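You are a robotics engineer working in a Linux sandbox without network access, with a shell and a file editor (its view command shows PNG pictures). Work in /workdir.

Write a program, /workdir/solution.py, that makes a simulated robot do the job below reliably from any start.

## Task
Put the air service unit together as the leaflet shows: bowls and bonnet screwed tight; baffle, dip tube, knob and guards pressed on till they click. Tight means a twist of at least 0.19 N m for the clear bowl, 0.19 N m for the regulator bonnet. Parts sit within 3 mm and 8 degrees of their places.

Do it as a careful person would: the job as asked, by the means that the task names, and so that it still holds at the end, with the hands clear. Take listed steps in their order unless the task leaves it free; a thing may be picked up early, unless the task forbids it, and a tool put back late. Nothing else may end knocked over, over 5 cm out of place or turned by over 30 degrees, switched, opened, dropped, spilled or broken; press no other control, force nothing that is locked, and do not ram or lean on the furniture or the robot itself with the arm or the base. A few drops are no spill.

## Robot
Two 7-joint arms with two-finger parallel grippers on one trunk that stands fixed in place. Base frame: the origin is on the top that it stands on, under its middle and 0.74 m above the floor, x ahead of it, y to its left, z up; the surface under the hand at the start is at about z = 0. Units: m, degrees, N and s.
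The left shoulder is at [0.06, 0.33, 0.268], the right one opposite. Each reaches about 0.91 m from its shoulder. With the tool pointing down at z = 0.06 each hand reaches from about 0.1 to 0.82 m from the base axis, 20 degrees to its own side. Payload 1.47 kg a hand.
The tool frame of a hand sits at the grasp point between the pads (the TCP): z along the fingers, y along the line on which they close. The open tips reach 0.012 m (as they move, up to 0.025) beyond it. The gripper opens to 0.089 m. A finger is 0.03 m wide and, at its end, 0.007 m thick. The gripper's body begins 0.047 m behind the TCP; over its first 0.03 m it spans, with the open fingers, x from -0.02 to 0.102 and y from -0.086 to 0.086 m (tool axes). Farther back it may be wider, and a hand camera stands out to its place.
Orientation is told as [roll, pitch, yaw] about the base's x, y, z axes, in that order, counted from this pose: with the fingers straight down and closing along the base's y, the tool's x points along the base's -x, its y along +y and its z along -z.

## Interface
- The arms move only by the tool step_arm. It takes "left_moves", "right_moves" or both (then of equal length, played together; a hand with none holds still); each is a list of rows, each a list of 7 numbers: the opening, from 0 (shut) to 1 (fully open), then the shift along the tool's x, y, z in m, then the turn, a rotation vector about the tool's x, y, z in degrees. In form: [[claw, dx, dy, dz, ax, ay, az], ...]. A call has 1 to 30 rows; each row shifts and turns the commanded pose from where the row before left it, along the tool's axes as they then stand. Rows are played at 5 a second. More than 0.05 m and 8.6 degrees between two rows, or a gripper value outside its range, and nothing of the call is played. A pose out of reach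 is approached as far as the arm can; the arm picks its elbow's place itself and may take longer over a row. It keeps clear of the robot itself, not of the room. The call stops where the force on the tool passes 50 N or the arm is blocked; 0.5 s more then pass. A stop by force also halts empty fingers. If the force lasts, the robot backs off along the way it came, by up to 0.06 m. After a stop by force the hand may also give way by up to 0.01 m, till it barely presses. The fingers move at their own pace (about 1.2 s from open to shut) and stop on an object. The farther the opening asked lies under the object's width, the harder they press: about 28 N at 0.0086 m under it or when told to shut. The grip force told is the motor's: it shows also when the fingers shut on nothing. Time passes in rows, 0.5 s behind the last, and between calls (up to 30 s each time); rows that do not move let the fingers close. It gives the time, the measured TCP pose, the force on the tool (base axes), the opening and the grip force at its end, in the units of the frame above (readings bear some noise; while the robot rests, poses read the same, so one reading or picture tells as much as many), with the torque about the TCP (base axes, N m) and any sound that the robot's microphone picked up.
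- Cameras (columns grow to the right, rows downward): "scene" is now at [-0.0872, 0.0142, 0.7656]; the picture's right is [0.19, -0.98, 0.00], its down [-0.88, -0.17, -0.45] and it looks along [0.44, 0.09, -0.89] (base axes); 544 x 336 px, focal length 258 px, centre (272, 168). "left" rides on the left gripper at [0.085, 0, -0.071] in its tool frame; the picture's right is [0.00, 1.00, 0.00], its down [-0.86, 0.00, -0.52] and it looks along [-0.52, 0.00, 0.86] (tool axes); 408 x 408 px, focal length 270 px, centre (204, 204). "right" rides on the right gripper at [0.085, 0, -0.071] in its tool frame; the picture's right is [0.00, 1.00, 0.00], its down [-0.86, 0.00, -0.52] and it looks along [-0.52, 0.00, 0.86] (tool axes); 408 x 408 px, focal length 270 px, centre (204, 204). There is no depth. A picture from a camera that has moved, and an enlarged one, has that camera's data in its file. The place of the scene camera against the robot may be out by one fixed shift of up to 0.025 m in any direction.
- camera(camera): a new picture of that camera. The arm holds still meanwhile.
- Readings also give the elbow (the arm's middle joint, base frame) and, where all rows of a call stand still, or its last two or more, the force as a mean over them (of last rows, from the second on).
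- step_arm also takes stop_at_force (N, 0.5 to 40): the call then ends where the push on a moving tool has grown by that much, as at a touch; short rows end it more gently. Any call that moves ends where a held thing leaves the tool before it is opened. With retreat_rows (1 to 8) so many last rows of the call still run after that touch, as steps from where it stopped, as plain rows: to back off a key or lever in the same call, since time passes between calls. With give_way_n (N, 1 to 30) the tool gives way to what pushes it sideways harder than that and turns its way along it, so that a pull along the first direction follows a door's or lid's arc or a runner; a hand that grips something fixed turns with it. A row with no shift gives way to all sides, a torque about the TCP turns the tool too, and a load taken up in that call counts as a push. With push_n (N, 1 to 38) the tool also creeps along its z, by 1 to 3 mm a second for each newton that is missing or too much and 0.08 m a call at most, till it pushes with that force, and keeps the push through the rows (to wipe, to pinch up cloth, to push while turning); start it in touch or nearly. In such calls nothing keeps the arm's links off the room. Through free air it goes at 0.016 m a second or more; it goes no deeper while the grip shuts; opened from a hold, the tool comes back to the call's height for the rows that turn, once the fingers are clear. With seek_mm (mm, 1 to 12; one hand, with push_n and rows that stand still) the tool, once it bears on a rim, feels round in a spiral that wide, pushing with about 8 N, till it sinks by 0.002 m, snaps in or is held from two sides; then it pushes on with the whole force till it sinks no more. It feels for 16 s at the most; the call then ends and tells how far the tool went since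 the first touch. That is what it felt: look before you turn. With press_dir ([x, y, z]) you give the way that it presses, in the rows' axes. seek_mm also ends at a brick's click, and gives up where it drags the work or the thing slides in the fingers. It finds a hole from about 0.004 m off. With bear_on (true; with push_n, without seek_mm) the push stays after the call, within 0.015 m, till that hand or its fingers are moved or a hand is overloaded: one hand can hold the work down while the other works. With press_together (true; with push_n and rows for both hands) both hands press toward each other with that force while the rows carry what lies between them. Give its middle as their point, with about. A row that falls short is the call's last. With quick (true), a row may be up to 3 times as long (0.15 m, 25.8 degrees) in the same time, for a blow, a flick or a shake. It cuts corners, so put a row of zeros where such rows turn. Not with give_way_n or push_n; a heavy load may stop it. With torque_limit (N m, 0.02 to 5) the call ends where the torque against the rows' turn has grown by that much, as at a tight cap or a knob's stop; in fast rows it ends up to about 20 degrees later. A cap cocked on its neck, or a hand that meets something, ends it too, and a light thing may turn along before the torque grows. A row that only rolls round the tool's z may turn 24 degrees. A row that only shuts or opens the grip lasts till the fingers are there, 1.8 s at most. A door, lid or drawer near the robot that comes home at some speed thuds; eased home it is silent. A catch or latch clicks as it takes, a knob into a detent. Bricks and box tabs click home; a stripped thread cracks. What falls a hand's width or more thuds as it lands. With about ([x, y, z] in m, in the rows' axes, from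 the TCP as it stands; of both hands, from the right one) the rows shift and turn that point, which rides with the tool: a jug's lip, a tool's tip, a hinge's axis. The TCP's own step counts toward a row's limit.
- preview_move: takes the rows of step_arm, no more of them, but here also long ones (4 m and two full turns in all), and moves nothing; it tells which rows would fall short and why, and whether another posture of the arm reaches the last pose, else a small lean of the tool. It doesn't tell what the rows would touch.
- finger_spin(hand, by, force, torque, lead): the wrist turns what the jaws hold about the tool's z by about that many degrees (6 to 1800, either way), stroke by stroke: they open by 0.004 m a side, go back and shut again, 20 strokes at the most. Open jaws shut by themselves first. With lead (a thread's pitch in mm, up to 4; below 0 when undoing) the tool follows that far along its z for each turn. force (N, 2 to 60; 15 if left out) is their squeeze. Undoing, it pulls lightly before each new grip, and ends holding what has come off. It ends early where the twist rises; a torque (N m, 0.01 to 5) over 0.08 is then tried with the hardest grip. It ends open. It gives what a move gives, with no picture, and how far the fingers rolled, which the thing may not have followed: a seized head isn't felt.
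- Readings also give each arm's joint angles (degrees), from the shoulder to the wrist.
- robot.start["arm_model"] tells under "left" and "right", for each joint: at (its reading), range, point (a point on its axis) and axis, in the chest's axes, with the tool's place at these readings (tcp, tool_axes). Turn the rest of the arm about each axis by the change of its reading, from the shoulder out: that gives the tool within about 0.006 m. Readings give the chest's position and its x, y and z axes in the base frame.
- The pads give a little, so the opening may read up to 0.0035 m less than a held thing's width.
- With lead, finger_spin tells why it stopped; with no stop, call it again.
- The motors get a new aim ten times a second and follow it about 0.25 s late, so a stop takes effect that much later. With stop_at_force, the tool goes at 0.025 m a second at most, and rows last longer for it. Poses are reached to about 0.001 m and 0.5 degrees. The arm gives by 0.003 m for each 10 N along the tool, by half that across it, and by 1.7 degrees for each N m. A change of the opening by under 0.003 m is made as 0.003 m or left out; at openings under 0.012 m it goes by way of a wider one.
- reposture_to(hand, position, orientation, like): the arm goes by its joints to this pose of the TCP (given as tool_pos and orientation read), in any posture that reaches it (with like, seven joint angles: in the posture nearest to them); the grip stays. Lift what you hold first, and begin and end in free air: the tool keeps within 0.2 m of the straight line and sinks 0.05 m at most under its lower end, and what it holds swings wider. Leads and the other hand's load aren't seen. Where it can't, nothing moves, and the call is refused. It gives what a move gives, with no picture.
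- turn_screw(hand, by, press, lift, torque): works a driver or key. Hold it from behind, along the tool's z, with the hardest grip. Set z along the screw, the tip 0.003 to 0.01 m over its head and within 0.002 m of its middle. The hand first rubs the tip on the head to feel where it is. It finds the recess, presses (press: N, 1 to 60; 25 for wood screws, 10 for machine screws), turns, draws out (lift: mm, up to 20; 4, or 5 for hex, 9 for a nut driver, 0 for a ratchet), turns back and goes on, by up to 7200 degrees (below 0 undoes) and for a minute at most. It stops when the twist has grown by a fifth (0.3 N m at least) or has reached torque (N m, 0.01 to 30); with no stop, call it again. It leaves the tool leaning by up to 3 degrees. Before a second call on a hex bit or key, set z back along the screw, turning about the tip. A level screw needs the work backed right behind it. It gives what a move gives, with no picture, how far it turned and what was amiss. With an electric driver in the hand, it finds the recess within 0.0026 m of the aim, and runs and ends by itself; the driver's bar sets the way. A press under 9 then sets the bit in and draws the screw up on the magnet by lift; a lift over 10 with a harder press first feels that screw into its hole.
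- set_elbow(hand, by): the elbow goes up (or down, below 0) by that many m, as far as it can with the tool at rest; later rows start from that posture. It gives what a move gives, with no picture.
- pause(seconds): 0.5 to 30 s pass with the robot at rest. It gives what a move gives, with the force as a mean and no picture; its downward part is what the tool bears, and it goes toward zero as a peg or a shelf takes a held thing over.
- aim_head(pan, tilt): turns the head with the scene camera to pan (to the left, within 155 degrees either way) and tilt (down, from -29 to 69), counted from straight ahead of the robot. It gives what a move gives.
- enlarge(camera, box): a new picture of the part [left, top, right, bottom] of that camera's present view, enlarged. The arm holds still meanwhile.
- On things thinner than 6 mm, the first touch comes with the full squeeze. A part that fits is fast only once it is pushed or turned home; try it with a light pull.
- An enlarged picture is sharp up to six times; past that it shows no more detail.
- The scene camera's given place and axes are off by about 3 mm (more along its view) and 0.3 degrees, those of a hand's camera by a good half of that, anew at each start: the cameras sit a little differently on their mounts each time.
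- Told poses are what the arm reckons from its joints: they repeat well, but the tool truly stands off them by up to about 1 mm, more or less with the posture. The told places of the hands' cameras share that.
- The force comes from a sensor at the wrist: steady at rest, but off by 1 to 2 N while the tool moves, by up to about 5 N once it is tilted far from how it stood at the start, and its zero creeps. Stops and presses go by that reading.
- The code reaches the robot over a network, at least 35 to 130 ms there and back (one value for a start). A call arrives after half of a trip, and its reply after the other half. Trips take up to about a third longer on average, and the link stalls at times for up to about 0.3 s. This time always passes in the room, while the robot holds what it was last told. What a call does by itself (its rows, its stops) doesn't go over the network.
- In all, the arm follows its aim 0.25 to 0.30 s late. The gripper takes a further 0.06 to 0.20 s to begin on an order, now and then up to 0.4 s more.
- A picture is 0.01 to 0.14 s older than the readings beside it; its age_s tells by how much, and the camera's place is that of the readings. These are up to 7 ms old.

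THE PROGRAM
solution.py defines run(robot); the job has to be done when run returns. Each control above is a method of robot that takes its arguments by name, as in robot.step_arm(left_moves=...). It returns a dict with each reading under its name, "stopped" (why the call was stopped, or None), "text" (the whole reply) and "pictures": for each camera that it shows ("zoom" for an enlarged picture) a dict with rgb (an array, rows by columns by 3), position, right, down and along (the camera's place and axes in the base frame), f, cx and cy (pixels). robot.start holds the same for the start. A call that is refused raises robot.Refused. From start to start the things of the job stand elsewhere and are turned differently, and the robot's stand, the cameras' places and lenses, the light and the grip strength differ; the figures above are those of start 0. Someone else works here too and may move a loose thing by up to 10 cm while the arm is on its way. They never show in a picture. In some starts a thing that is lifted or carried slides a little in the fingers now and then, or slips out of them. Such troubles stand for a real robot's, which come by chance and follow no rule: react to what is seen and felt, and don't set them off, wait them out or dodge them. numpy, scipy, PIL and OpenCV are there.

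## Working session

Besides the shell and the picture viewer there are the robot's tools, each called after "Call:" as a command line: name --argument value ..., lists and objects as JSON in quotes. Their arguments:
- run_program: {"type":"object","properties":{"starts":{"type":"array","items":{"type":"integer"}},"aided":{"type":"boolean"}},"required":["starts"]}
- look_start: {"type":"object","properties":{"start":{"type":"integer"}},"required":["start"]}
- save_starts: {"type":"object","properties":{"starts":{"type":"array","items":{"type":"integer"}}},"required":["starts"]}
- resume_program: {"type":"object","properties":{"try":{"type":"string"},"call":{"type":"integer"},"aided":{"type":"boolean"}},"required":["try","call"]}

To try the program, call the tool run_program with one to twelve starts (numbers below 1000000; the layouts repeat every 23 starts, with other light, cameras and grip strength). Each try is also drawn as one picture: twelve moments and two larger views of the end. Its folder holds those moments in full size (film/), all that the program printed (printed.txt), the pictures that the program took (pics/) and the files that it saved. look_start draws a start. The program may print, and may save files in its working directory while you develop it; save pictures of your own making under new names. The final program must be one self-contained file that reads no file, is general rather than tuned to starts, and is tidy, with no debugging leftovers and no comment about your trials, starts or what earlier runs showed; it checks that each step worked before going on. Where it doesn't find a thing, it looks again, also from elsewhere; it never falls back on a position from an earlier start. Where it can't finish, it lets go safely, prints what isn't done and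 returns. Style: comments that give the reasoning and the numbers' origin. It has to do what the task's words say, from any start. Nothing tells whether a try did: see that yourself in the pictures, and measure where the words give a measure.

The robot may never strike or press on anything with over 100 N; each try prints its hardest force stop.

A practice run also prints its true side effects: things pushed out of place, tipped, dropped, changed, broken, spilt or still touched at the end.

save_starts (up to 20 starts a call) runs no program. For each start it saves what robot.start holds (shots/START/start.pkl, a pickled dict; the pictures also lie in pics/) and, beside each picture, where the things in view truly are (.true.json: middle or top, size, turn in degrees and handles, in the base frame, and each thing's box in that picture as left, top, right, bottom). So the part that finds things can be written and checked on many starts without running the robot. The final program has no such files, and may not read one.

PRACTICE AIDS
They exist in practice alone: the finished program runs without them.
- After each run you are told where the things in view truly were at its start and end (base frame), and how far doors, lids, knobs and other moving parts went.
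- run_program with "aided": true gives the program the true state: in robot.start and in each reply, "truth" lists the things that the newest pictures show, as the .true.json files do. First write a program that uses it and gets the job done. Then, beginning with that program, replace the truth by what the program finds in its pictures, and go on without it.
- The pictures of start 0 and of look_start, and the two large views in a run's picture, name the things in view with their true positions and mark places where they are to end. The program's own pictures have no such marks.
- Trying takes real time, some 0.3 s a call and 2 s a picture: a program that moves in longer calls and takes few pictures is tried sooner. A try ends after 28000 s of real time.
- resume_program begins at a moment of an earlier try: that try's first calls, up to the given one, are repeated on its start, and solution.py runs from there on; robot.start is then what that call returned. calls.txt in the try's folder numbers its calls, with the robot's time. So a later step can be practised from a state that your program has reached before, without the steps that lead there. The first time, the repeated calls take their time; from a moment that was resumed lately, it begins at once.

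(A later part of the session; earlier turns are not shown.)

Call:
run_program --starts '[138,139,140,141,142,143,144,145,146,147,152,154]' --aided true

```text
start 138: the program ran to its end; ended at 1547 s after 978 calls; force stops 0; side effects: none; picture: runs/044_start138/film.png
truly, at the start (base frame, m): swirl ring middle [0.287, 0.38, 0.005], turned 99.0 degrees; filter element middle [0.205, 0.468, 0.017], turned 115.0 degrees; poppet spring middle [0.278, 0.201, 0.008], turned -73.0 degrees; brass poppet middle [0.34, -0.265, 0.009], turned -104.0 degrees; regulator diaphragm middle [0.434, -0.113, 0.01], turned 49.0 degrees; main spring middle [0.255, -0.09, 0.018], turned 69.0 degrees; spring button middle [0.274, 0.043, 0.006], turned -44.0 degrees; filter baffle middle [0.365, 0.392, 0.009], turned 163.0 degrees; clear bowl middle [0.235, 0.109, 0.022], turned -171.0 degrees; bowl guard middle [0.394, 0.493, 0.026], turned -119.0 degrees; clear bowl middle [0.101, 0.158, 0.022], turned 54.0 degrees; bowl guard middle [0.237, 0.297, 0.026], turned -9.0 degrees; regulator bonnet middle [0.582, -0.138, 0.021], turned -88.0 degrees; regulator knob middle [0.094, -0.085, 0.011], turned -171.0 degrees; dip tube middle [0.462, 0.136, 0.009], turned 97.0 degrees; leaflet middle [0.61, 0.165, 0.133], turned -90.0 degrees
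truly, at the end (base frame, m): filter element middle [0.348, 0.228, 0.093], turned 21.0 degrees; filter baffle middle [0.348, 0.228, 0.119], turned 133.0 degrees; clear bowl middle [0.348, 0.228, 0.106], turned -179.0 degrees; bowl guard middle [0.348, 0.228, 0.088], turned -82.0 degrees; clear bowl middle [0.348, 0.052, 0.106], turned -64.0 degrees; bowl guard middle [0.348, 0.052, 0.088], turned 127.0 degrees; regulator bonnet middle [0.348, 0.14, 0.11], turned -171.0 degrees; regulator knob middle [0.348, 0.14, 0.145], turned -141.0 degrees; dip tube middle [0.348, 0.052, 0.096], turned -20.0 degrees
#541 bonnet: things are not where they seemed to be
#977 The unit is put together.

start 139: the program ran to its end; ended at 1458 s after 830 calls; force stops 0; side effects: none; picture: runs/044_start139/film.png
truly, at the start (base frame, m): swirl ring middle [0.444, 0.126, 0.005], turned 136.0 degrees; filter element middle [0.231, 0.245, 0.017], turned -8.0 degrees; poppet spring middle [0.49, -0.34, 0.008], turned -66.0 degrees; brass poppet middle [0.368, -0.414, 0.009], turned 42.0 degrees; regulator diaphragm middle [0.261, 0.074, 0.01], turned 53.0 degrees; main spring middle [0.11, -0.014, 0.018], turned -66.0 degrees; spring button middle [0.424, -0.122, 0.006], turned -125.0 degrees; filter baffle middle [0.385, 0.337, 0.009], turned 111.0 degrees; clear bowl middle [0.419, 0.025, 0.022], turned 75.0 degrees; bowl guard middle [0.472, 0.22, 0.026], turned -63.0 degrees; clear bowl middle [0.234, -0.068, 0.022], turned -67.0 degrees; bowl guard middle [0.237, 0.17, 0.026], turned -128.0 degrees; regulator knob middle [0.431, -0.25, 0.011], turned -159.0 degrees; dip tube middle [0.427, -0.343, 0.009], turned -118.0 degrees; leaflet middle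 [0.627, -0.06, 0.133], turned -90.0 degrees; stroke adjuster middle [0.368, -0.745, 0.036], turned -90.0 degrees
truly, at the end (base frame, m): 
#827 The unit is put together.

start 140: the program ran to its end; ended at 1712 s after 1055 calls; force stops 0; side effects: none; picture: runs/044_start140/film.png
truly, at the start (base frame, m): swirl ring middle [0.136, 0.213, 0.005], turned -44.0 degrees; filter element middle [0.282, -0.032, 0.017], turned -115.0 degrees; poppet spring middle [0.344, -0.194, 0.008], turned -20.0 degrees; brass poppet middle [0.435, -0.031, 0.009], turned -40.0 degrees; regulator diaphragm middle [0.109, -0.13, 0.01], turned 117.0 degrees; main spring middle [0.384, -0.326, 0.018], turned -172.0 degrees; spring button middle [0.329, -0.476, 0.006], turned -101.0 degrees; filter baffle middle [0.265, 0.229, 0.009], turned 142.0 degrees; clear bowl middle [0.228, 0.333, 0.022], turned 105.0 degrees; bowl guard middle [0.422, 0.186, 0.026], turned -12.0 degrees; clear bowl middle [0.16, -0.013, 0.022], turned 60.0 degrees; bowl guard middle [0.459, 0.384, 0.026], turned 18.0 degrees; regulator bonnet middle [0.243, -0.322, 0.021], turned 69.0 degrees; regulator knob middle [0.422, -0.183, 0.011], turned -39.0 degrees; dip tube middle [0.456, -0.377, 0.009], turned -113.0 degrees; leaflet middle [0.627, -0.01, 0.133], turned -90.0 degrees
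truly, at the end (base frame, m): swirl ring middle [0.348, 0.079, 0.071], turned -70.0 degrees; filter baffle middle [0.348, 0.078, 0.119], turned 147.0 degrees; clear bowl middle [0.348, -0.098, 0.106], turned -94.0 degrees; bowl guard middle [0.348, -0.098, 0.088], turned -88.0 degrees; clear bowl middle [0.348, 0.078, 0.106], turned 67.0 degrees; bowl guard middle [0.348, 0.078, 0.088], turned 127.0 degrees; regulator bonnet middle [0.348, -0.01, 0.11], turned -84.0 degrees; regulator knob middle [0.348, -0.01, 0.145], turned -19.0 degrees; dip tube middle [0.348, -0.098, 0.096], turned -36.0 degrees
#959 guard: the guard did not click
#1051 The unit is put together.

start 141: the program ran to its end; ended at 1616 s after 963 calls; force stops 0; side effects: none; picture: runs/044_start141/film.png
truly, at the start (base frame, m): swirl ring middle [0.447, 0.291, 0.005], turned 28.0 degrees; filter element middle [0.193, 0.195, 0.017], turned -109.0 degrees; poppet spring middle [0.449, 0.023, 0.008], turned 134.0 degrees; brass poppet middle [0.49, -0.069, 0.009], turned 137.0 degrees; regulator diaphragm middle [0.237, -0.004, 0.01], turned -149.0 degrees; main spring middle [0.316, -0.208, 0.018], turned -30.0 degrees; spring button middle [0.274, -0.265, 0.006], turned 27.0 degrees; filter baffle middle [0.173, -0.083, 0.009], turned -95.0 degrees; clear bowl middle [0.13, 0.105, 0.022], turned 131.0 degrees; bowl guard middle [0.269, 0.156, 0.026], turned 161.0 degrees; clear bowl middle [0.513, -0.294, 0.022], turned 119.0 degrees; bowl guard middle [0.353, 0.394, 0.026], turned 162.0 degrees; regulator bonnet middle [0.233, -0.361, 0.021], turned -164.0 degrees; regulator knob middle [0.405, -0.148, 0.011], turned 151.0 degrees; dip tube middle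 [0.494, -0.208, 0.009], turned -180.0 degrees; leaflet middle [0.617, 0.033, 0.133], turned -89.0 degrees
truly, at the end (base frame, m): swirl ring middle [0.348, 0.128, 0.071], turned -2.0 degrees; filter baffle middle [0.348, 0.128, 0.119], turned -65.0 degrees; clear bowl middle [0.348, -0.048, 0.106], turned -6.0 degrees; bowl guard middle [0.348, -0.048, 0.088], turned -121.0 degrees; clear bowl middle [0.348, 0.128, 0.106], turned 35.0 degrees; bowl guard middle [0.348, 0.128, 0.088], turned 82.0 degrees; regulator bonnet middle [0.348, 0.04, 0.11], turned -139.0 degrees; regulator knob middle [0.348, 0.04, 0.145], turned -163.0 degrees; dip tube middle [0.348, -0.048, 0.096], turned -4.0 degrees
#560 bonnet: the bonnet has slid in the fingers
#879 guard: the guard did not click
#886 guard: the guard did not click
#961 The unit is put together.

start 142: the program ran to its end; ended at 1623 s after 1018 calls; force stops 0; side effects: none; picture: runs/044_start142/film.png
truly, at the start (base frame, m): swirl ring middle [0.457, 0.374, 0.005], turned -6.0 degrees; filter element middle [0.225, 0.021, 0.017], turned 47.0 degrees; regulator diaphragm middle [0.141, -0.156, 0.01], turned -132.0 degrees; main spring middle [0.327, -0.203, 0.018], turned 45.0 degrees; spring button middle [0.426, -0.116, 0.006], turned 12.0 degrees; filter baffle middle [0.429, 0.231, 0.009], turned 1.0 degrees; clear bowl middle [0.467, 0.072, 0.022], turned 22.0 degrees; bowl guard middle [0.349, 0.392, 0.026], turned -171.0 degrees; clear bowl middle [0.13, 0.014, 0.022], turned -6.0 degrees; bowl guard middle [0.256, 0.285, 0.026], turned -153.0 degrees; regulator bonnet middle [0.35, -0.331, 0.021], turned 159.0 degrees; regulator knob middle [0.473, -0.2,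 0.011], turned 35.0 degrees; dip tube middle [0.532, -0.324, 0.009], turned -136.0 degrees; leaflet middle [0.627, 0.04, 0.133], turned -90.0 degrees
truly, at the end (base frame, m): 
#1015 The unit is put together.

start 143: the program ran to its end; ended at 2124 s after 1433 calls; force stops 0; side effects: none; picture: runs/044_start143/film.png
truly, at the start (base frame, m): swirl ring middle [0.209, -0.187, 0.005], turned -78.0 degrees; filter element middle [0.245, 0.372, 0.017], turned -37.0 degrees; brass poppet middle [0.245, -0.301, 0.009], turned -89.0 degrees; regulator diaphragm middle [0.024, -0.232, 0.01], turned 82.0 degrees; main spring middle [0.385, -0.109, 0.018], turned 130.0 degrees; spring button middle [0.306, -0.324, 0.006], turned -58.0 degrees; filter baffle middle [0.372, -0.03, 0.009], turned -8.0 degrees; clear bowl middle [0.063, 0.211, 0.022], turned -115.0 degrees; bowl guard middle [0.369, 0.323, 0.026], turned -159.0 degrees; clear bowl middle [0.094, -0.048, 0.022], turned 103.0 degrees; bowl guard middle [0.199, 0.155, 0.026], turned 144.0 degrees; regulator knob middle [0.407, -0.168, 0.011], turned 171.0 degrees; dip tube middle [0.367, -0.251, 0.009], turned 40.0 degrees; leaflet middle [0.556, -0.091, 0.133], turned -88.0 degrees
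truly, at the end (base frame, m): filter baffle middle [0.298, 0.078, 0.119], turned 19.0 degrees; clear bowl middle [0.298, 0.078, 0.106], turned -109.0 degrees; bowl guard middle [0.297, 0.078, 0.088], turned -87.0 degrees; clear bowl middle [0.298, -0.098, 0.106], turned -36.0 degrees; bowl guard middle [0.298, -0.098, 0.088], turned -94.0 degrees; regulator bonnet middle [0.298, -0.01, 0.11], turned 24.0 degrees; regulator knob middle [0.298, -0.01, 0.145], turned -141.0 degrees; dip tube middle [0.298, -0.098, 0.096], turned -12.0 degrees
#394 dip tube: the dip tube has slid in the fingers
#590 diaphragm: the hand was held up on its way to the diaphragm
#1043 bowl: things are not where they seemed to be
#1429 The unit is put together.

start 144: the program ran to its end; ended at 824 s after 558 calls; force stops 0; side effects: none; picture: runs/044_start144/film.png
truly, at the start (base frame, m): swirl ring middle [0.216, 0.072, 0.005], turned -161.0 degrees; filter element middle [0.392, 0.044, 0.017], turned -73.0 degrees; poppet spring middle [0.367, -0.431, 0.008], turned 122.0 degrees; brass poppet middle [0.224, -0.1, 0.009], turned -60.0 degrees; regulator diaphragm middle [0.371, -0.515, 0.01], turned 104.0 degrees; main spring middle [0.212, -0.328, 0.018], turned -72.0 degrees; spring button middle [0.194, -0.265, 0.006], turned -62.0 degrees; filter baffle middle [0.142, 0.143, 0.009], turned -151.0 degrees; clear bowl middle [0.199, -0.165, 0.022], turned 121.0 degrees; bowl guard middle [0.285, 0.407, 0.026], turned -106.0 degrees; clear bowl middle [0.087, -0.144, 0.022], turned 56.0 degrees; bowl guard middle [0.31, 0.16, 0.026], turned -103.0 degrees; regulator bonnet middle [0.279, -0.408, 0.021], turned 125.0 degrees; regulator knob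 middle [0.328, -0.318, 0.011], turned 63.0 degrees; dip tube middle [0.414, -0.127, 0.009], turned -159.0 degrees; leaflet middle [0.568, -0.141, 0.133], turned -89.0 degrees
truly, at the end (base frame, m): swirl ring middle [0.298, -0.021, 0.071], turned 169.0 degrees; filter element middle [0.298, -0.021, 0.093], turned -15.0 degrees; brass poppet middle [0.224, -0.1, 0.008], turned -53.0 degrees; regulator diaphragm middle [0.371, -0.515, 0.01], turned 104.0 degrees; main spring middle [0.212, -0.328, 0.018], turned -72.0 degrees; spring button middle [0.194, -0.265, 0.006], turned -62.0 degrees; filter baffle middle [0.298, -0.022, 0.119], turned 164.0 degrees; clear bowl middle [0.199, -0.165, 0.022], turned 121.0 degrees; bowl guard middle [0.285, 0.407, 0.026], turned -106.0 degrees; clear bowl middle [0.087, -0.144, 0.022], turned 56.0 degrees; bowl guard middle [0.31, 0.16, 0.026], turned -103.0 degrees; regulator bonnet middle [0.279, -0.408, 0.021], turned 125.0 degrees; regulator knob middle [0.328, -0.318, 0.011], turned 63.0 degrees; dip tube middle [0.298, -0.198, 0.096], turned 75.0 degrees
#178 filter element: things are not where they seemed to be
#515 poppet: the left arm finds no clear way
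#537 poppet: the left arm finds no clear way
#537 poppet: the left arm finds no clear way
#537 poppet: the left arm finds no clear way
#558 poppet: the left arm finds no clear way
#558 poppet: the left arm finds no clear way
#558 poppet: the left arm finds no clear way
#558 poppet: the left arm finds no clear way
#558 poppet: the left arm finds no clear way
#558 poppet: the left arm finds no clear way
#558 poppet: the left arm finds no clear way
#558 poppet: the left arm finds no clear way
#558 poppet: the left arm finds no clear way
#558 poppet: the left arm finds no clear way
#558 poppet: the left arm finds no clear way
#558 poppet: the left arm finds no clear way
#558 poppet: the left arm finds no clear way
#558 poppet: the left arm finds no clear way
#558 poppet: the left arm finds no clear way
#558 Stopped: gave up on the poppet. Not done: poppet on the regulator, diaphragm on the regulator, main spring on the regulator, spring button on the regulator, bonnet on the regulator, knob on the regulator, bowl on the filter, bowl on the oiler, guard on the filter, guard on the oiler

start 145: the program ran to its end; ended at 1701 s after 1048 calls; force stops 0; side effects: none; picture: runs/044_start145/film.png
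truly, at the start (base frame, m): swirl ring middle [0.404, 0.286, 0.005], turned -87.0 degrees; filter element middle [0.328, 0.35, 0.017], turned 159.0 degrees; poppet spring middle [0.486, 0.022, 0.008], turned 173.0 degrees; brass poppet middle [0.265, -0.108, 0.009], turned 124.0 degrees; regulator diaphragm middle [0.18, -0.335, 0.01], turned -176.0 degrees; main spring middle [0.178, -0.182, 0.018], turned 53.0 degrees; spring button middle [0.481, -0.036, 0.006], turned 5.0 degrees; filter baffle middle [0.264, 0.163, 0.009], turned -122.0 degrees; clear bowl middle [0.444, 0.18, 0.022], turned -15.0 degrees; bowl guard middle [0.247, 0.253, 0.026], turned -110.0 degrees; clear bowl middle [0.19, 0.006, 0.022], turned 167.0 degrees; bowl guard middle [0.182, 0.135, 0.026], turned -81.0 degrees; regulator bonnet middle [0.578, -0.3, 0.021], turned 50.0 degrees; regulator knob middle [0.37, -0.171, 0.011], turned 15.0 degrees; dip tube middle [0.401, -0.465, 0.009], turned -82.0 degrees; leaflet middle [0.627, 0.04, 0.133], turned -90.0 degrees
truly, at the end (base frame, m): filter baffle middle [0.348, 0.128, 0.119], turned -137.0 degrees; clear bowl middle [0.348, 0.128, 0.106], turned -94.0 degrees; bowl guard middle [0.348, 0.128, 0.088], turned -60.0 degrees; clear bowl middle [0.348, -0.048, 0.106], turned 22.0 degrees; bowl guard middle [0.348, -0.048, 0.088], turned 132.0 degrees; regulator bonnet middle [0.348, 0.04, 0.11], turned -56.0 degrees; regulator knob middle [0.348, 0.04, 0.145], turned 60.0 degrees; dip tube middle [0.348, -0.048, 0.096], turned 149.0 degrees
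#120 swirl ring: things are not where they seemed to be
#449 main spring: things are not where they seemed to be
#1045 The unit is put together.

start 146: the program ran to its end; ended at 1741 s after 1032 calls; force stops 0; side effects: none; picture: runs/044_start146/film.png
truly, at the start (base frame, m): swirl ring middle [0.215, 0.269, 0.005], turned 42.0 degrees; filter element middle [0.417, 0.084, 0.017], turned 66.0 degrees; poppet spring middle [0.267, -0.21, 0.008], turned 80.0 degrees; brass poppet middle [0.294, -0.383, 0.009], turned 147.0 degrees; regulator diaphragm middle [0.108, -0.13, 0.01], turned 19.0 degrees; main spring middle [0.329, -0.26, 0.018], turned -51.0 degrees; spring button middle [0.426, -0.277, 0.006], turned 139.0 degrees; filter baffle middle [0.465, 0.147, 0.009], turned 126.0 degrees; clear bowl middle [0.405, 0.36, 0.022], turned 180.0 degrees; bowl guard middle [0.368, 0.242, 0.026], turned 140.0 degrees; clear bowl middle [0.145, 0.006, 0.022], turned 36.0 degrees; bowl guard middle [0.26, 0.401, 0.026], turned -65.0 degrees; regulator bonnet middle [0.425, -0.04, 0.021], turned -128.0 degrees; regulator knob middle [0.246, 0.002, 0.011], turned -116.0 degrees; dip tube middle [0.474, -0.343, 0.009], turned 102.0 degrees; leaflet middle [0.627, 0.04, 0.133], turned -90.0 degrees
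truly, at the end (base frame, m): 
#297 dip tube: the left arm finds no clear way
#392 poppet spring: things are not where they seemed to be
#1027 The unit is put together.

start 147: the program ran to its end; ended at 1764 s after 1135 calls; force stops 0; side effects: none; picture: runs/044_start147/film.png
truly, at the start (base frame, m): swirl ring middle [0.247, 0.387, 0.005], turned 82.0 degrees; filter element middle [0.422, 0.127, 0.017], turned -119.0 degrees; brass poppet middle [0.376, -0.236, 0.009], turned -131.0 degrees; regulator diaphragm middle [0.102, -0.017, 0.01], turned -156.0 degrees; main spring middle [0.185, -0.368, 0.018], turned -32.0 degrees; spring button middle [0.303, -0.201, 0.006], turned -10.0 degrees; filter baffle middle [0.186, 0.349, 0.009], turned -69.0 degrees; clear bowl middle [0.361, 0.221, 0.022], turned 51.0 degrees; bowl guard middle [0.265, 0.268, 0.026], turned 99.0 degrees; clear bowl middle [0.403, -0.148, 0.022], turned 24.0 degrees; bowl guard middle [0.104, 0.198, 0.026], turned -39.0 degrees; regulator bonnet middle [0.358, -0.366, 0.021], turned 96.0 degrees; regulator knob middle [0.199, -0.438, 0.011], turned -170.0 degrees; dip tube middle [0.185, -0.065, 0.009], turned -91.0 degrees; leaflet middle [0.572, -0.021, 0.133], turned -90.0 degrees
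truly, at the end (base frame, m): filter baffle middle [0.298, 0.078, 0.119], turned -54.0 degrees; clear bowl middle [0.298, 0.078, 0.106], turned -158.0 degrees; bowl guard middle [0.298, 0.078, 0.088], turned -160.0 degrees; clear bowl middle [0.298, -0.098, 0.106], turned -83.0 degrees; bowl guard middle [0.298, -0.098, 0.088], turned -149.0 degrees; regulator bonnet middle [0.298, -0.01, 0.11], turned 20.0 degrees; regulator knob middle [0.298, -0.01, 0.145], turned -123.0 degrees; dip tube middle [0.298, -0.098, 0.096], turned -73.0 degrees
#108 swirl ring: things are not where they seemed to be
#988 guard: the right arm finds no clear way
#988 guard: the right arm finds no clear way
#988 guard: the right arm finds no clear way
#1130 The unit is put together.

start 152: the program ran to its end; ended at 1449 s after 1017 calls; force stops 0; side effects: none; picture: runs/044_start152/film.png
truly, at the start (base frame, m): swirl ring middle [0.08, 0.202, 0.005], turned -178.0 degrees; filter element middle [0.264, 0.384, 0.017], turned 124.0 degrees; brass poppet middle [0.423, -0.174, 0.009], turned 177.0 degrees; regulator diaphragm middle [0.233, -0.324, 0.01], turned -15.0 degrees; main spring middle [0.317, -0.338, 0.018], turned -2.0 degrees; spring button middle [0.316, -0.415, 0.006], turned -161.0 degrees; filter baffle middle [0.265, 0.091, 0.009], turned -6.0 degrees; clear bowl middle [0.149, -0.159, 0.022], turned -22.0 degrees; bowl guard middle [0.392, -0.009, 0.026], turned -83.0 degrees; clear bowl middle [0.145, -0.047, 0.022], turned 122.0 degrees; bowl guard middle [0.435, 0.237, 0.026], turned 172.0 degrees; regulator bonnet middle [0.32, -0.561, 0.021], turned 157.0 degrees; regulator knob middle [-0.005, -0.198, 0.011], turned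 -67.0 degrees; dip tube middle [0.414, -0.114, 0.009], turned 63.0 degrees; leaflet middle [0.577, -0.11, 0.133], turned -90.0 degrees
truly, at the end (base frame, m): swirl ring middle [0.298, -0.022, 0.071], turned -58.0 degrees; filter element middle [0.298, -0.022, 0.093], turned 94.0 degrees; regulator diaphragm middle [0.298, -0.111, 0.092], turned -28.0 degrees; main spring middle [0.299, -0.111, 0.105], turned 78.0 degrees; spring button middle [0.299, -0.11, 0.123], turned -41.0 degrees; filter baffle middle [0.298, -0.022, 0.119], turned 30.0 degrees; clear bowl middle [0.149, -0.159, 0.022], turned -22.0 degrees; bowl guard middle [0.392, -0.009, 0.026], turned -83.0 degrees; clear bowl middle [0.145, -0.047, 0.022], turned 122.0 degrees; bowl guard middle [0.435, 0.237, 0.026], turned 172.0 degrees; regulator bonnet middle [0.298, -0.11, 0.11], turned -165.0 degrees; regulator knob middle [-0.04, -0.285, 0.011], turned -62.0 degrees; dip tube middle [0.298, -0.198, 0.096], turned 174.0 degrees
#235 baffle: things are not where they seemed to be
#615 poppet spring: the poppet spring won't stand up
#1017 knob: the left arm finds no clear way
#1017 knob: the left arm finds no clear way
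#1017 knob: the left arm finds no clear way
#1017 knob: the left arm finds no clear way
#1017 knob: the left arm finds no clear way
#1017 knob: the left arm finds no clear way
#1017 knob: the left arm finds no clear way
#1017 knob: the left arm finds no clear way
#1017 knob: the left arm finds no clear way
#1017 knob: the left arm finds no clear way
#1017 knob: the left arm finds no clear way
#1017 knob: the left arm finds no clear way
#1017 knob: the left arm finds no clear way
#1017 knob: the left arm finds no clear way
#1017 knob: the left arm finds no clear way
#1017 knob: the left arm finds no clear way
#1017 knob: the left arm finds no clear way
#1017 knob: the left arm finds no clear way
#1017 knob: the left arm finds no clear way
#1017 Stopped: gave up on the knob. Not done: knob on the regulator, bowl on the filter, bowl on the oiler, guard on the filter, guard on the oiler

start 154: the program ran to its end; ended at 1861 s after 1185 calls; force stops 0; side effects: none; picture: runs/044_start154/film.png
truly, at the start (base frame, m): swirl ring middle [0.407, 0.045, 0.005], turned 98.0 degrees; filter element middle [0.351, 0.469, 0.017], turned 67.0 degrees; poppet spring middle [0.45, -0.351, 0.008], turned -35.0 degrees; brass poppet middle [0.49, -0.255, 0.009], turned 25.0 degrees; regulator diaphragm middle [0.097, 0.095, 0.01], turned -86.0 degrees; main spring middle [0.235, -0.188, 0.018], turned -81.0 degrees; filter baffle middle [0.369, 0.207, 0.009], turned -10.0 degrees; clear bowl middle [0.194, 0.149, 0.022], turned -62.0 degrees; bowl guard middle [0.023, 0.178, 0.026], turned -124.0 degrees; clear bowl middle [0.414, -0.042, 0.022], turned -134.0 degrees; bowl guard middle [0.239, 0.265, 0.026], turned -73.0 degrees; regulator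 bonnet middle [0.224, -0.032, 0.021], turned 61.0 degrees; regulator knob middle [0.204, -0.27, 0.011], turned -36.0 degrees; dip tube middle [0.426, 0.152, 0.009], turned 176.0 degrees; leaflet middle [0.577, 0.09, 0.133], turned -90.0 degrees
truly, at the end (base frame, m): 
#1061 guard: the guard did not click
#1184 The unit is put together.
```

```bash
cd /workdir; grep -c TESTDROP runs/044_*/log.txt | tr '\n' ' '; echo; grep -E "^#(49[0-9]|5[0-5][0-9]) " runs/044_start144/log.txt | grep -v -E "measure|second look" | cut -c1-290 | head -36; tail -22 runs/044_start144/moves.txt | cut -c1-200
```

```text
runs/044_start138/log.txt:9 runs/044_start139/log.txt:4 runs/044_start140/log.txt:8 runs/044_start141/log.txt:5 runs/044_start142/log.txt:9 runs/044_start143/log.txt:13 runs/044_start144/log.txt:5 runs/044_start145/log.txt:7 runs/044_start146/log.txt:10 runs/044_start147/log.txt:11 runs/044_start152/log.txt:9 runs/044_start154/log.txt:9 
#493 identify [0.2222, -0.1004, 0.01] 0.0133 0.0000 0.8058 poppet [0.2165, -0.1053, 0.0073] [0.7969, 0.6042, 0.0]
#494 plan poppet left 4.9429 0 None [-354.62, 772.46, -505.29] 0 0 [0.0383, 0.0197, 0.079] [-0.0346, 0.02, 0.0] [131.43, 65.44, 70.0, 102.88, -132.16, 63.64, -28.21] [-26.0, -26.4, 0.7, 113.8, 0.3, 92.6, -25.3]
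#514 swept poppet [-0.0346, 0.02, 0.0] [-0.722, 0.3134, 0.0388] [0.0, 0.1, 0.3]
#515 NEAR step_arm left 28 0.0151 [139.7, 66.4, 66.5, 93.0, -129.4, 61.6, -30.0]
#515 !! poppet: the left arm finds no clear way
#532 identify [0.2214, -0.1008, 0.01] 0.0134 0.0000 0.8457 poppet [0.2157, -0.105, 0.0073] [0.7987, 0.6017, 0.0]
#533 plan poppet left 6.0358 0 None [776.72, 435.21, -412.2] 0 0 [0.0319, 0.029, 0.079] [-0.0386, 0.0104, 0.0] [133.48, 71.77, 70.0, 84.92, -130.06, 67.75, -123.42] [-26.0, -26.4, 0.7, 113.8, 0.3, 92.6, -25.3]
#537 !! poppet: the left arm finds no clear way
#537 plan poppet left 6.0751 0 None [-445.05, 770.61, -412.66] 0 0 [0.0319, 0.029, 0.079] [-0.0386, 0.0104, 0.0] [133.81, 72.74, 70.0, 85.48, -131.22, 68.55, -32.47] [-26.0, -26.4, 0.7, 113.8, 0.3, 92.6, -25.3]
#537 !! poppet: the left arm finds no clear way
#537 plan poppet left 6.0585 0 None [-354.6, 772.45, -505.29] 0 0 [0.0383, 0.0197, 0.079] [-0.0346, 0.02, 0.0] [131.55, 65.55, 70.0, 102.68, -132.16, 63.65, -28.31] [-26.0, -26.4, 0.7, 113.8, 0.3, 92.6, -25.3]
#537 !! poppet: the left arm finds no clear way
#537 plan poppet left 6.5360 0 None [776.72, 412.35, -435.06] 0 0 [0.0319, 0.029, 0.079] [-0.0386, 0.0104, 0.0] [132.34, 73.38, 70.0, 81.27, -130.66, 64.65, -126.45] [-26.0, -26.4, 0.7, 113.8, 0.3, 92.6, -25.3]
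#557 swept poppet [-0.0386, 0.0104, 0.0] [-0.7739, 0.1427, 0.0486] [0.1, 0.4, 0.1]
#558 !! poppet: the left arm finds no clear way
#558 !! poppet: the left arm finds no clear way
#558 !! poppet: the left arm finds no clear way
#558 !! poppet: the left arm finds no clear way
#558 !! poppet: the left arm finds no clear way
#558 !! poppet: the left arm finds no clear way
#558 !! poppet: the left arm finds no clear way
#558 !! poppet: the left arm finds no clear way
#558 !! poppet: the left arm finds no clear way
#558 !! poppet: the left arm finds no clear way
#558 !! poppet: the left arm finds no clear way
#558 !! poppet: the left arm finds no clear way
#558 !! poppet: the left arm finds no clear way
#558 !! poppet: the left arm finds no clear way
#558 !! poppet: the left arm finds no clear way
#558 !! Stopped: gave up on the poppet. Not done: poppet on the regulator, diaphragm on the regulator, main spring on the regulator, spring button on the regulator, bonnet on the regulator, knob on the regulator, bowl on the filter, bowl on the oiler, guard on the filter, guard on the oile
528 right 742.3 [1.6, -31.5, 0.8, 122.0, -6.1, 89.5, 3.7] [29.93, -36.92, 0.35, 130.72, -12.66, 85.82, 32.6] [28.3, -37.0, 1.6, 130.8, -12.1, 85.8, 32.0] None
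529 right 743.7 [28.3, -37.0, 1.6, 130.8, -12.1, 85.8, 32.0] [57.8, -42.18, 0.18, 139.13, -19.04, 82.43, 61.51] [59.1, -42.3, -0.6, 139.1, -19.8, 82.8, 62.2] None
530 right 745.1 [59.1, -42.3, -0.6, 139.1, -19.8, 82.8, 62.2] [85.67, -47.44, 0.0, 147.54, -25.42, 79.05, 90.41] [85.4, -47.4, 0.4, 147.5, -25.3, 79.2, 90.3] None
534 right 751.9 [85.4, -47.4, 0.4, 147.5, -25.3, 79.2, 90.3] [57.55, -42.15, 0.48, 139.07, -18.9, 82.55, 61.4] [59.0, -42.1, -0.6, 138.9, -19.5, 82.9, 62.3] None
535 right 753.5 [59.0, -42.1, -0.6, 138.9, -19.5, 82.9, 62.3] [29.7, -36.9, 0.55, 130.65, -12.5, 85.9, 32.5] [28.3, -36.8, 1.6, 130.6, -11.9, 85.8, 31.7] None
536 right 754.9 [28.3, -36.8, 1.6, 130.6, -11.9, 85.8, 31.7] [1.85, -31.65, 0.62, 122.22, -6.1, 89.25, 3.6] [1.6, -31.8, 0.7, 122.3, -6.0, 89.1, 3.5] None
537 right 757.2 [1.6, -31.8, 0.7, 122.3, -6.0, 89.1, 3.5] [-26.0, -26.4, 0.7, 113.8, 0.3, 92.6, -25.3] [-25.8, -26.4, 0.8, 113.9, 0.2, 92.7, -25.0] None
538 left 788.6 [-45.7, -42.4, 33.9, 115.6, 22.7, 100.5, -14.5] [-43.83, -31.17, 33.9, 94.39, 17.98, 111.57, -8.26] [-44.8, -31.5, 34.3, 94.2, 18.5, 111.8, -8.4] None
539 left 789.8 [-44.8, -31.5, 34.3, 94.2, 18.5, 111.8, -8.4] [-41.96, -19.94, 33.9, 73.18, 13.26, 122.64, -2.02] [-41.0, -19.5, 33.6, 72.8, 12.8, 122.8, -1.5] None
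540 left 791.3 [-41.0, -19.5, 33.6, 72.8, 12.8, 122.8, -1.5] [-22.49, -11.09, 66.61, 49.13, -3.81, 99.52, 13.36] [-20.9, -11.4, 64.9, 49.8, -3.7, 99.2, 13.4] None
541 left 792.7 [-20.9, -11.4, 64.9, 49.8, -3.7, 99.2, 13.4] [-3.02, -2.24, 99.32, 25.09, -20.87, 76.4, 28.75] [-4.5, -4.9, 89.6, 24.6, -9.2, 76.2, 26.5] None
542 left 794.2 [-4.5, -4.9, 89.6, 24.6, -9.2, 76.2, 26.5] [6.46, 2.05, 107.77, 32.19, -50.1, 78.44, 10.3] [12.8, 0.7, 97.0, 31.6, -45.5, 77.7, 9.4] None
543 left 795.6 [12.8, 0.7, 97.0, 31.6, -45.5, 77.7, 9.4] [15.93, 6.34, 116.23, 39.3, -79.32, 80.47, -8.14] [15.2, 5.8, 115.5, 39.0, -77.7, 80.0, -8.2] None
544 left 797.0 [15.2, 5.8, 115.5, 39.0, -77.7, 80.0, -8.2] [25.41, 10.63, 124.68, 46.41, -108.55, 82.51, -26.58] [23.4, 9.3, 123.6, 45.7, -105.5, 81.4, -26.7] None
545 left 798.4 [23.4, 9.3, 123.6, 45.7, -105.5, 81.4, -26.7] [34.89, 14.92, 133.14, 53.52, -137.77, 84.54, -45.03] [31.4, 13.1, 132.9, 52.4, -134.1, 83.0, -44.0] None
546 left 799.8 [31.4, 13.1, 132.9, 52.4, -134.1, 83.0, -44.0] [44.36, 19.21, 141.6, 60.63, -167.0, 86.58, -63.47] [40.0, 18.1, 143.1, 60.5, -164.0, 86.1, -62.2] None
547 left 801.3 [40.0, 18.1, 143.1, 60.5, -164.0, 86.1, -62.2] [67.89, 15.32, 109.89, 79.44, -155.9, 78.79, -86.99] [62.7, 11.6, 110.9, 79.0, -151.9, 77.1, -84.1] None
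548 left 803.0 [62.7, 11.6, 110.9, 79.0, -151.9, 77.1, -84.1] [91.42, 11.42, 78.18, 98.26, -144.81, 71.01, -110.51] [93.6, 10.4, 75.3, 98.1, -144.3, 70.7, -109.7] None
549 left 804.5 [93.6, 10.4, 75.3, 98.1, -144.3, 70.7, -109.7] [114.94, 7.53, 46.47, 117.08, -133.71, 63.23, -134.03] [113.0, 7.6, 48.3, 117.0, -133.9, 62.8, -134.3] None
550 left 805.8 [113.0, 7.6, 48.3, 117.0, -133.9, 62.8, -134.3] [123.67, 36.25, 58.24, 98.97, -127.46, 63.5, -132.1] [125.3, 35.1, 55.8, 98.6, -126.4, 62.4, -131.3] None
551 left 807.2 [125.3, 35.1, 55.8, 98.6, -126.4, 62.4, -131.3] [132.39, 64.96, 70.0, 80.87, -121.21, 63.77, -130.16] [134.0, 62.1, 65.9, 80.3, -118.3, 61.4, -129.0] None
552 left 808.4 [134.0, 62.1, 65.9, 80.3, -118.3, 61.4, -129.0] [132.34, 73.38, 70.0, 81.27, -130.66, 64.65, -126.45] [134.2, 69.9, 65.4, 80.5, -126.8, 61.8, -124.4] None
```

```bash
cd /workdir; grep -E "^#(9[6-9][0-9]|10[0-9][0-9]) " runs/044_start152/log.txt | grep -v -E "measure|second look" | cut -c1-290 | head -16; tail -12 runs/044_start152/moves.txt | cut -c1-200
```

```text
#964 gripped bonnet 34.7000 35.0000 22.5 [0.0117, 0.2332, -0.0392] [0.2, 0.2, 0.7]
#967 in hand bonnet 1377 0.8904 0.5731 0.0000 34.7000 TRUE [0.4, -0.5, 0.3] tilt 0/0
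#970 in hand bonnet 1377 0.8371 0.5629 0.0000 34.7000 TRUE [0.5, 0.3, -0.1] tilt 0/0
#973    ~ step_arm 1310.4000 [0.2975, -0.1098, 0.1373] F [-0.2, -0.1, 1.2] gap 0.0347 row 5 (right hand): FORCE []
#973 lowered bonnet [-0.2453, 0.2482, 0.2056] [-0.2, -0.1, 1.2] [0.01, 0.01, 0.0]
#977 sits bonnet [-0.03, 0.02, -1.18] 0.8356 TRUE [0.1035, 0.0077] z[78.0, 154.0] tilt 0
#981    ~ finger_spin 1396.7000 [0.2981, -0.1097, 0.1313] F [0.2, 0.1, 0.3] gap 0.0520 the twist at the wrist rose to the torque asked for ['fingers rolled: 1056.0', 'strokes: 8', 'stopped: the twist at the wrist rose to the torque asked for']
#981 spun 1056.0000 [298.1, -109.7, 131.3] [0.2, 0.1, -113.1]
#984 sits bonnet [-0.12, 0.05, -1.66] 0.9404 TRUE [0.1035, 0.0077] z[72.0, 148.0] tilt 0
#984 plan knob right 1.4731 -30 -30 [14.75, 0.0, 27.4] 38.0000 52.0000 [0.0, 0.0, 0.09] None [131.36, -32.43, 0.0, 164.49, -9.45, 76.79, -14.1] [-38.5, -39.6, 33.5, 115.0, 21.1, 99.3, -7.7]
#996 gripped knob 37.6000 38.0000 27.2 [-0.5324, -0.0633, 0.2935] [-0.3, -1.1, 1.3]
#998 TESTDROP knob [-0.0038, -0.1981, 0.0904] [0.0007, -0.0022, 1.0]
#999    ~ step_arm 1422.1000 [-0.0051, -0.1973, 0.1217] F [-0.6, -0.5, 0.9] gap 0.0435  ['heard: thud']
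#1001 in hand knob 2507 0.3979 0.4735 7.9814 28.8000 TRUE?
#1002 slid knob
#1002 !! knob: the knob slipped out of the fingers
988 right 1409.1 [77.8, -41.7, 10.1, 156.5, -2.2, 79.8, -28.7] [103.24, -47.23, 7.8, 163.45, -6.93, 86.26, -27.33] [101.6, -47.7, 9.4, 163.5, -6.0, 86.2, -28.2] None
989 right 1410.5 [101.6, -47.7, 9.4, 163.5, -6.0, 86.2, -28.2] [131.36, -32.43, 0.0, 164.49, -9.45, 76.79, -14.1] [128.3, -32.5, 3.4, 164.5, -8.1, 76.6, -15.4] None
1005 right 1430.4 [127.1, -32.8, 3.9, 164.6, -8.0, 76.5, -16.1] [130.46, -36.75, 3.12, 160.81, -9.42, 82.6, 15.53] [127.3, -37.1, 6.0, 160.8, -8.1, 82.3, 13.6] None
1006 right 1431.8 [127.3, -37.1, 6.0, 160.8, -8.1, 82.3, 13.6] [133.82, -40.71, 2.34, 157.02, -10.84, 88.7, 47.15] [129.4, -41.1, 6.1, 157.1, -9.1, 88.2, 44.7] None
1007 right 1433.3 [129.4, -41.1, 6.1, 157.1, -9.1, 88.2, 44.7] [137.18, -44.66, 1.56, 153.23, -12.25, 94.8, 78.78] [132.1, -44.8, 5.7, 153.3, -10.4, 94.2, 76.0] None
1008 right 1434.8 [132.1, -44.8, 5.7, 153.3, -10.4, 94.2, 76.0] [140.54, -48.62, 0.78, 149.44, -13.67, 100.91, 110.41] [134.4, -49.3, 5.0, 149.7, -11.7, 100.0, 106.5] None
1009 right 1436.2 [134.4, -49.3, 5.0, 149.7, -11.7, 100.0, 106.5] [143.9, -52.57, 0.0, 145.64, -15.09, 107.01, 142.03] [136.5, -53.0, 4.8, 145.9, -13.0, 105.7, 137.2] None
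1012 right 1440.7 [136.5, -53.0, 4.8, 145.9, -13.0, 105.7, 137.2] [104.42, -47.72, 3.64, 139.52, -10.46, 103.04, 104.84] [99.0, -48.1, 7.0, 139.6, -8.7, 102.4, 101.4] None
1013 right 1442.2 [99.0, -48.1, 7.0, 139.6, -8.7, 102.4, 101.4] [72.34, -42.44, 2.48, 133.14, -7.92, 100.38, 72.48] [68.8, -42.4, 4.5, 133.0, -6.7, 100.3, 70.3] None
1014 right 1443.8 [68.8, -42.4, 4.5, 133.0, -6.7, 100.3, 70.3] [40.26, -37.16, 1.32, 126.76, -5.38, 97.72, 40.12] [38.2, -37.0, 2.6, 126.6, -4.7, 97.8, 39.3] None
1015 right 1445.5 [38.2, -37.0, 2.6, 126.6, -4.7, 97.8, 39.3] [8.18, -31.88, 0.16, 120.38, -2.84, 95.06, 7.76] [7.9, -32.0, 0.2, 120.4, -2.7, 94.9, 7.6] None
1016 right 1447.1 [7.9, -32.0, 0.2, 120.4, -2.7, 94.9, 7.6] [-23.9, -26.6, -1.0, 114.0, -0.3, 92.4, -24.6] [-23.1, -26.5, -1.5, 113.8, -0.6, 92.6, -24.4] None
```

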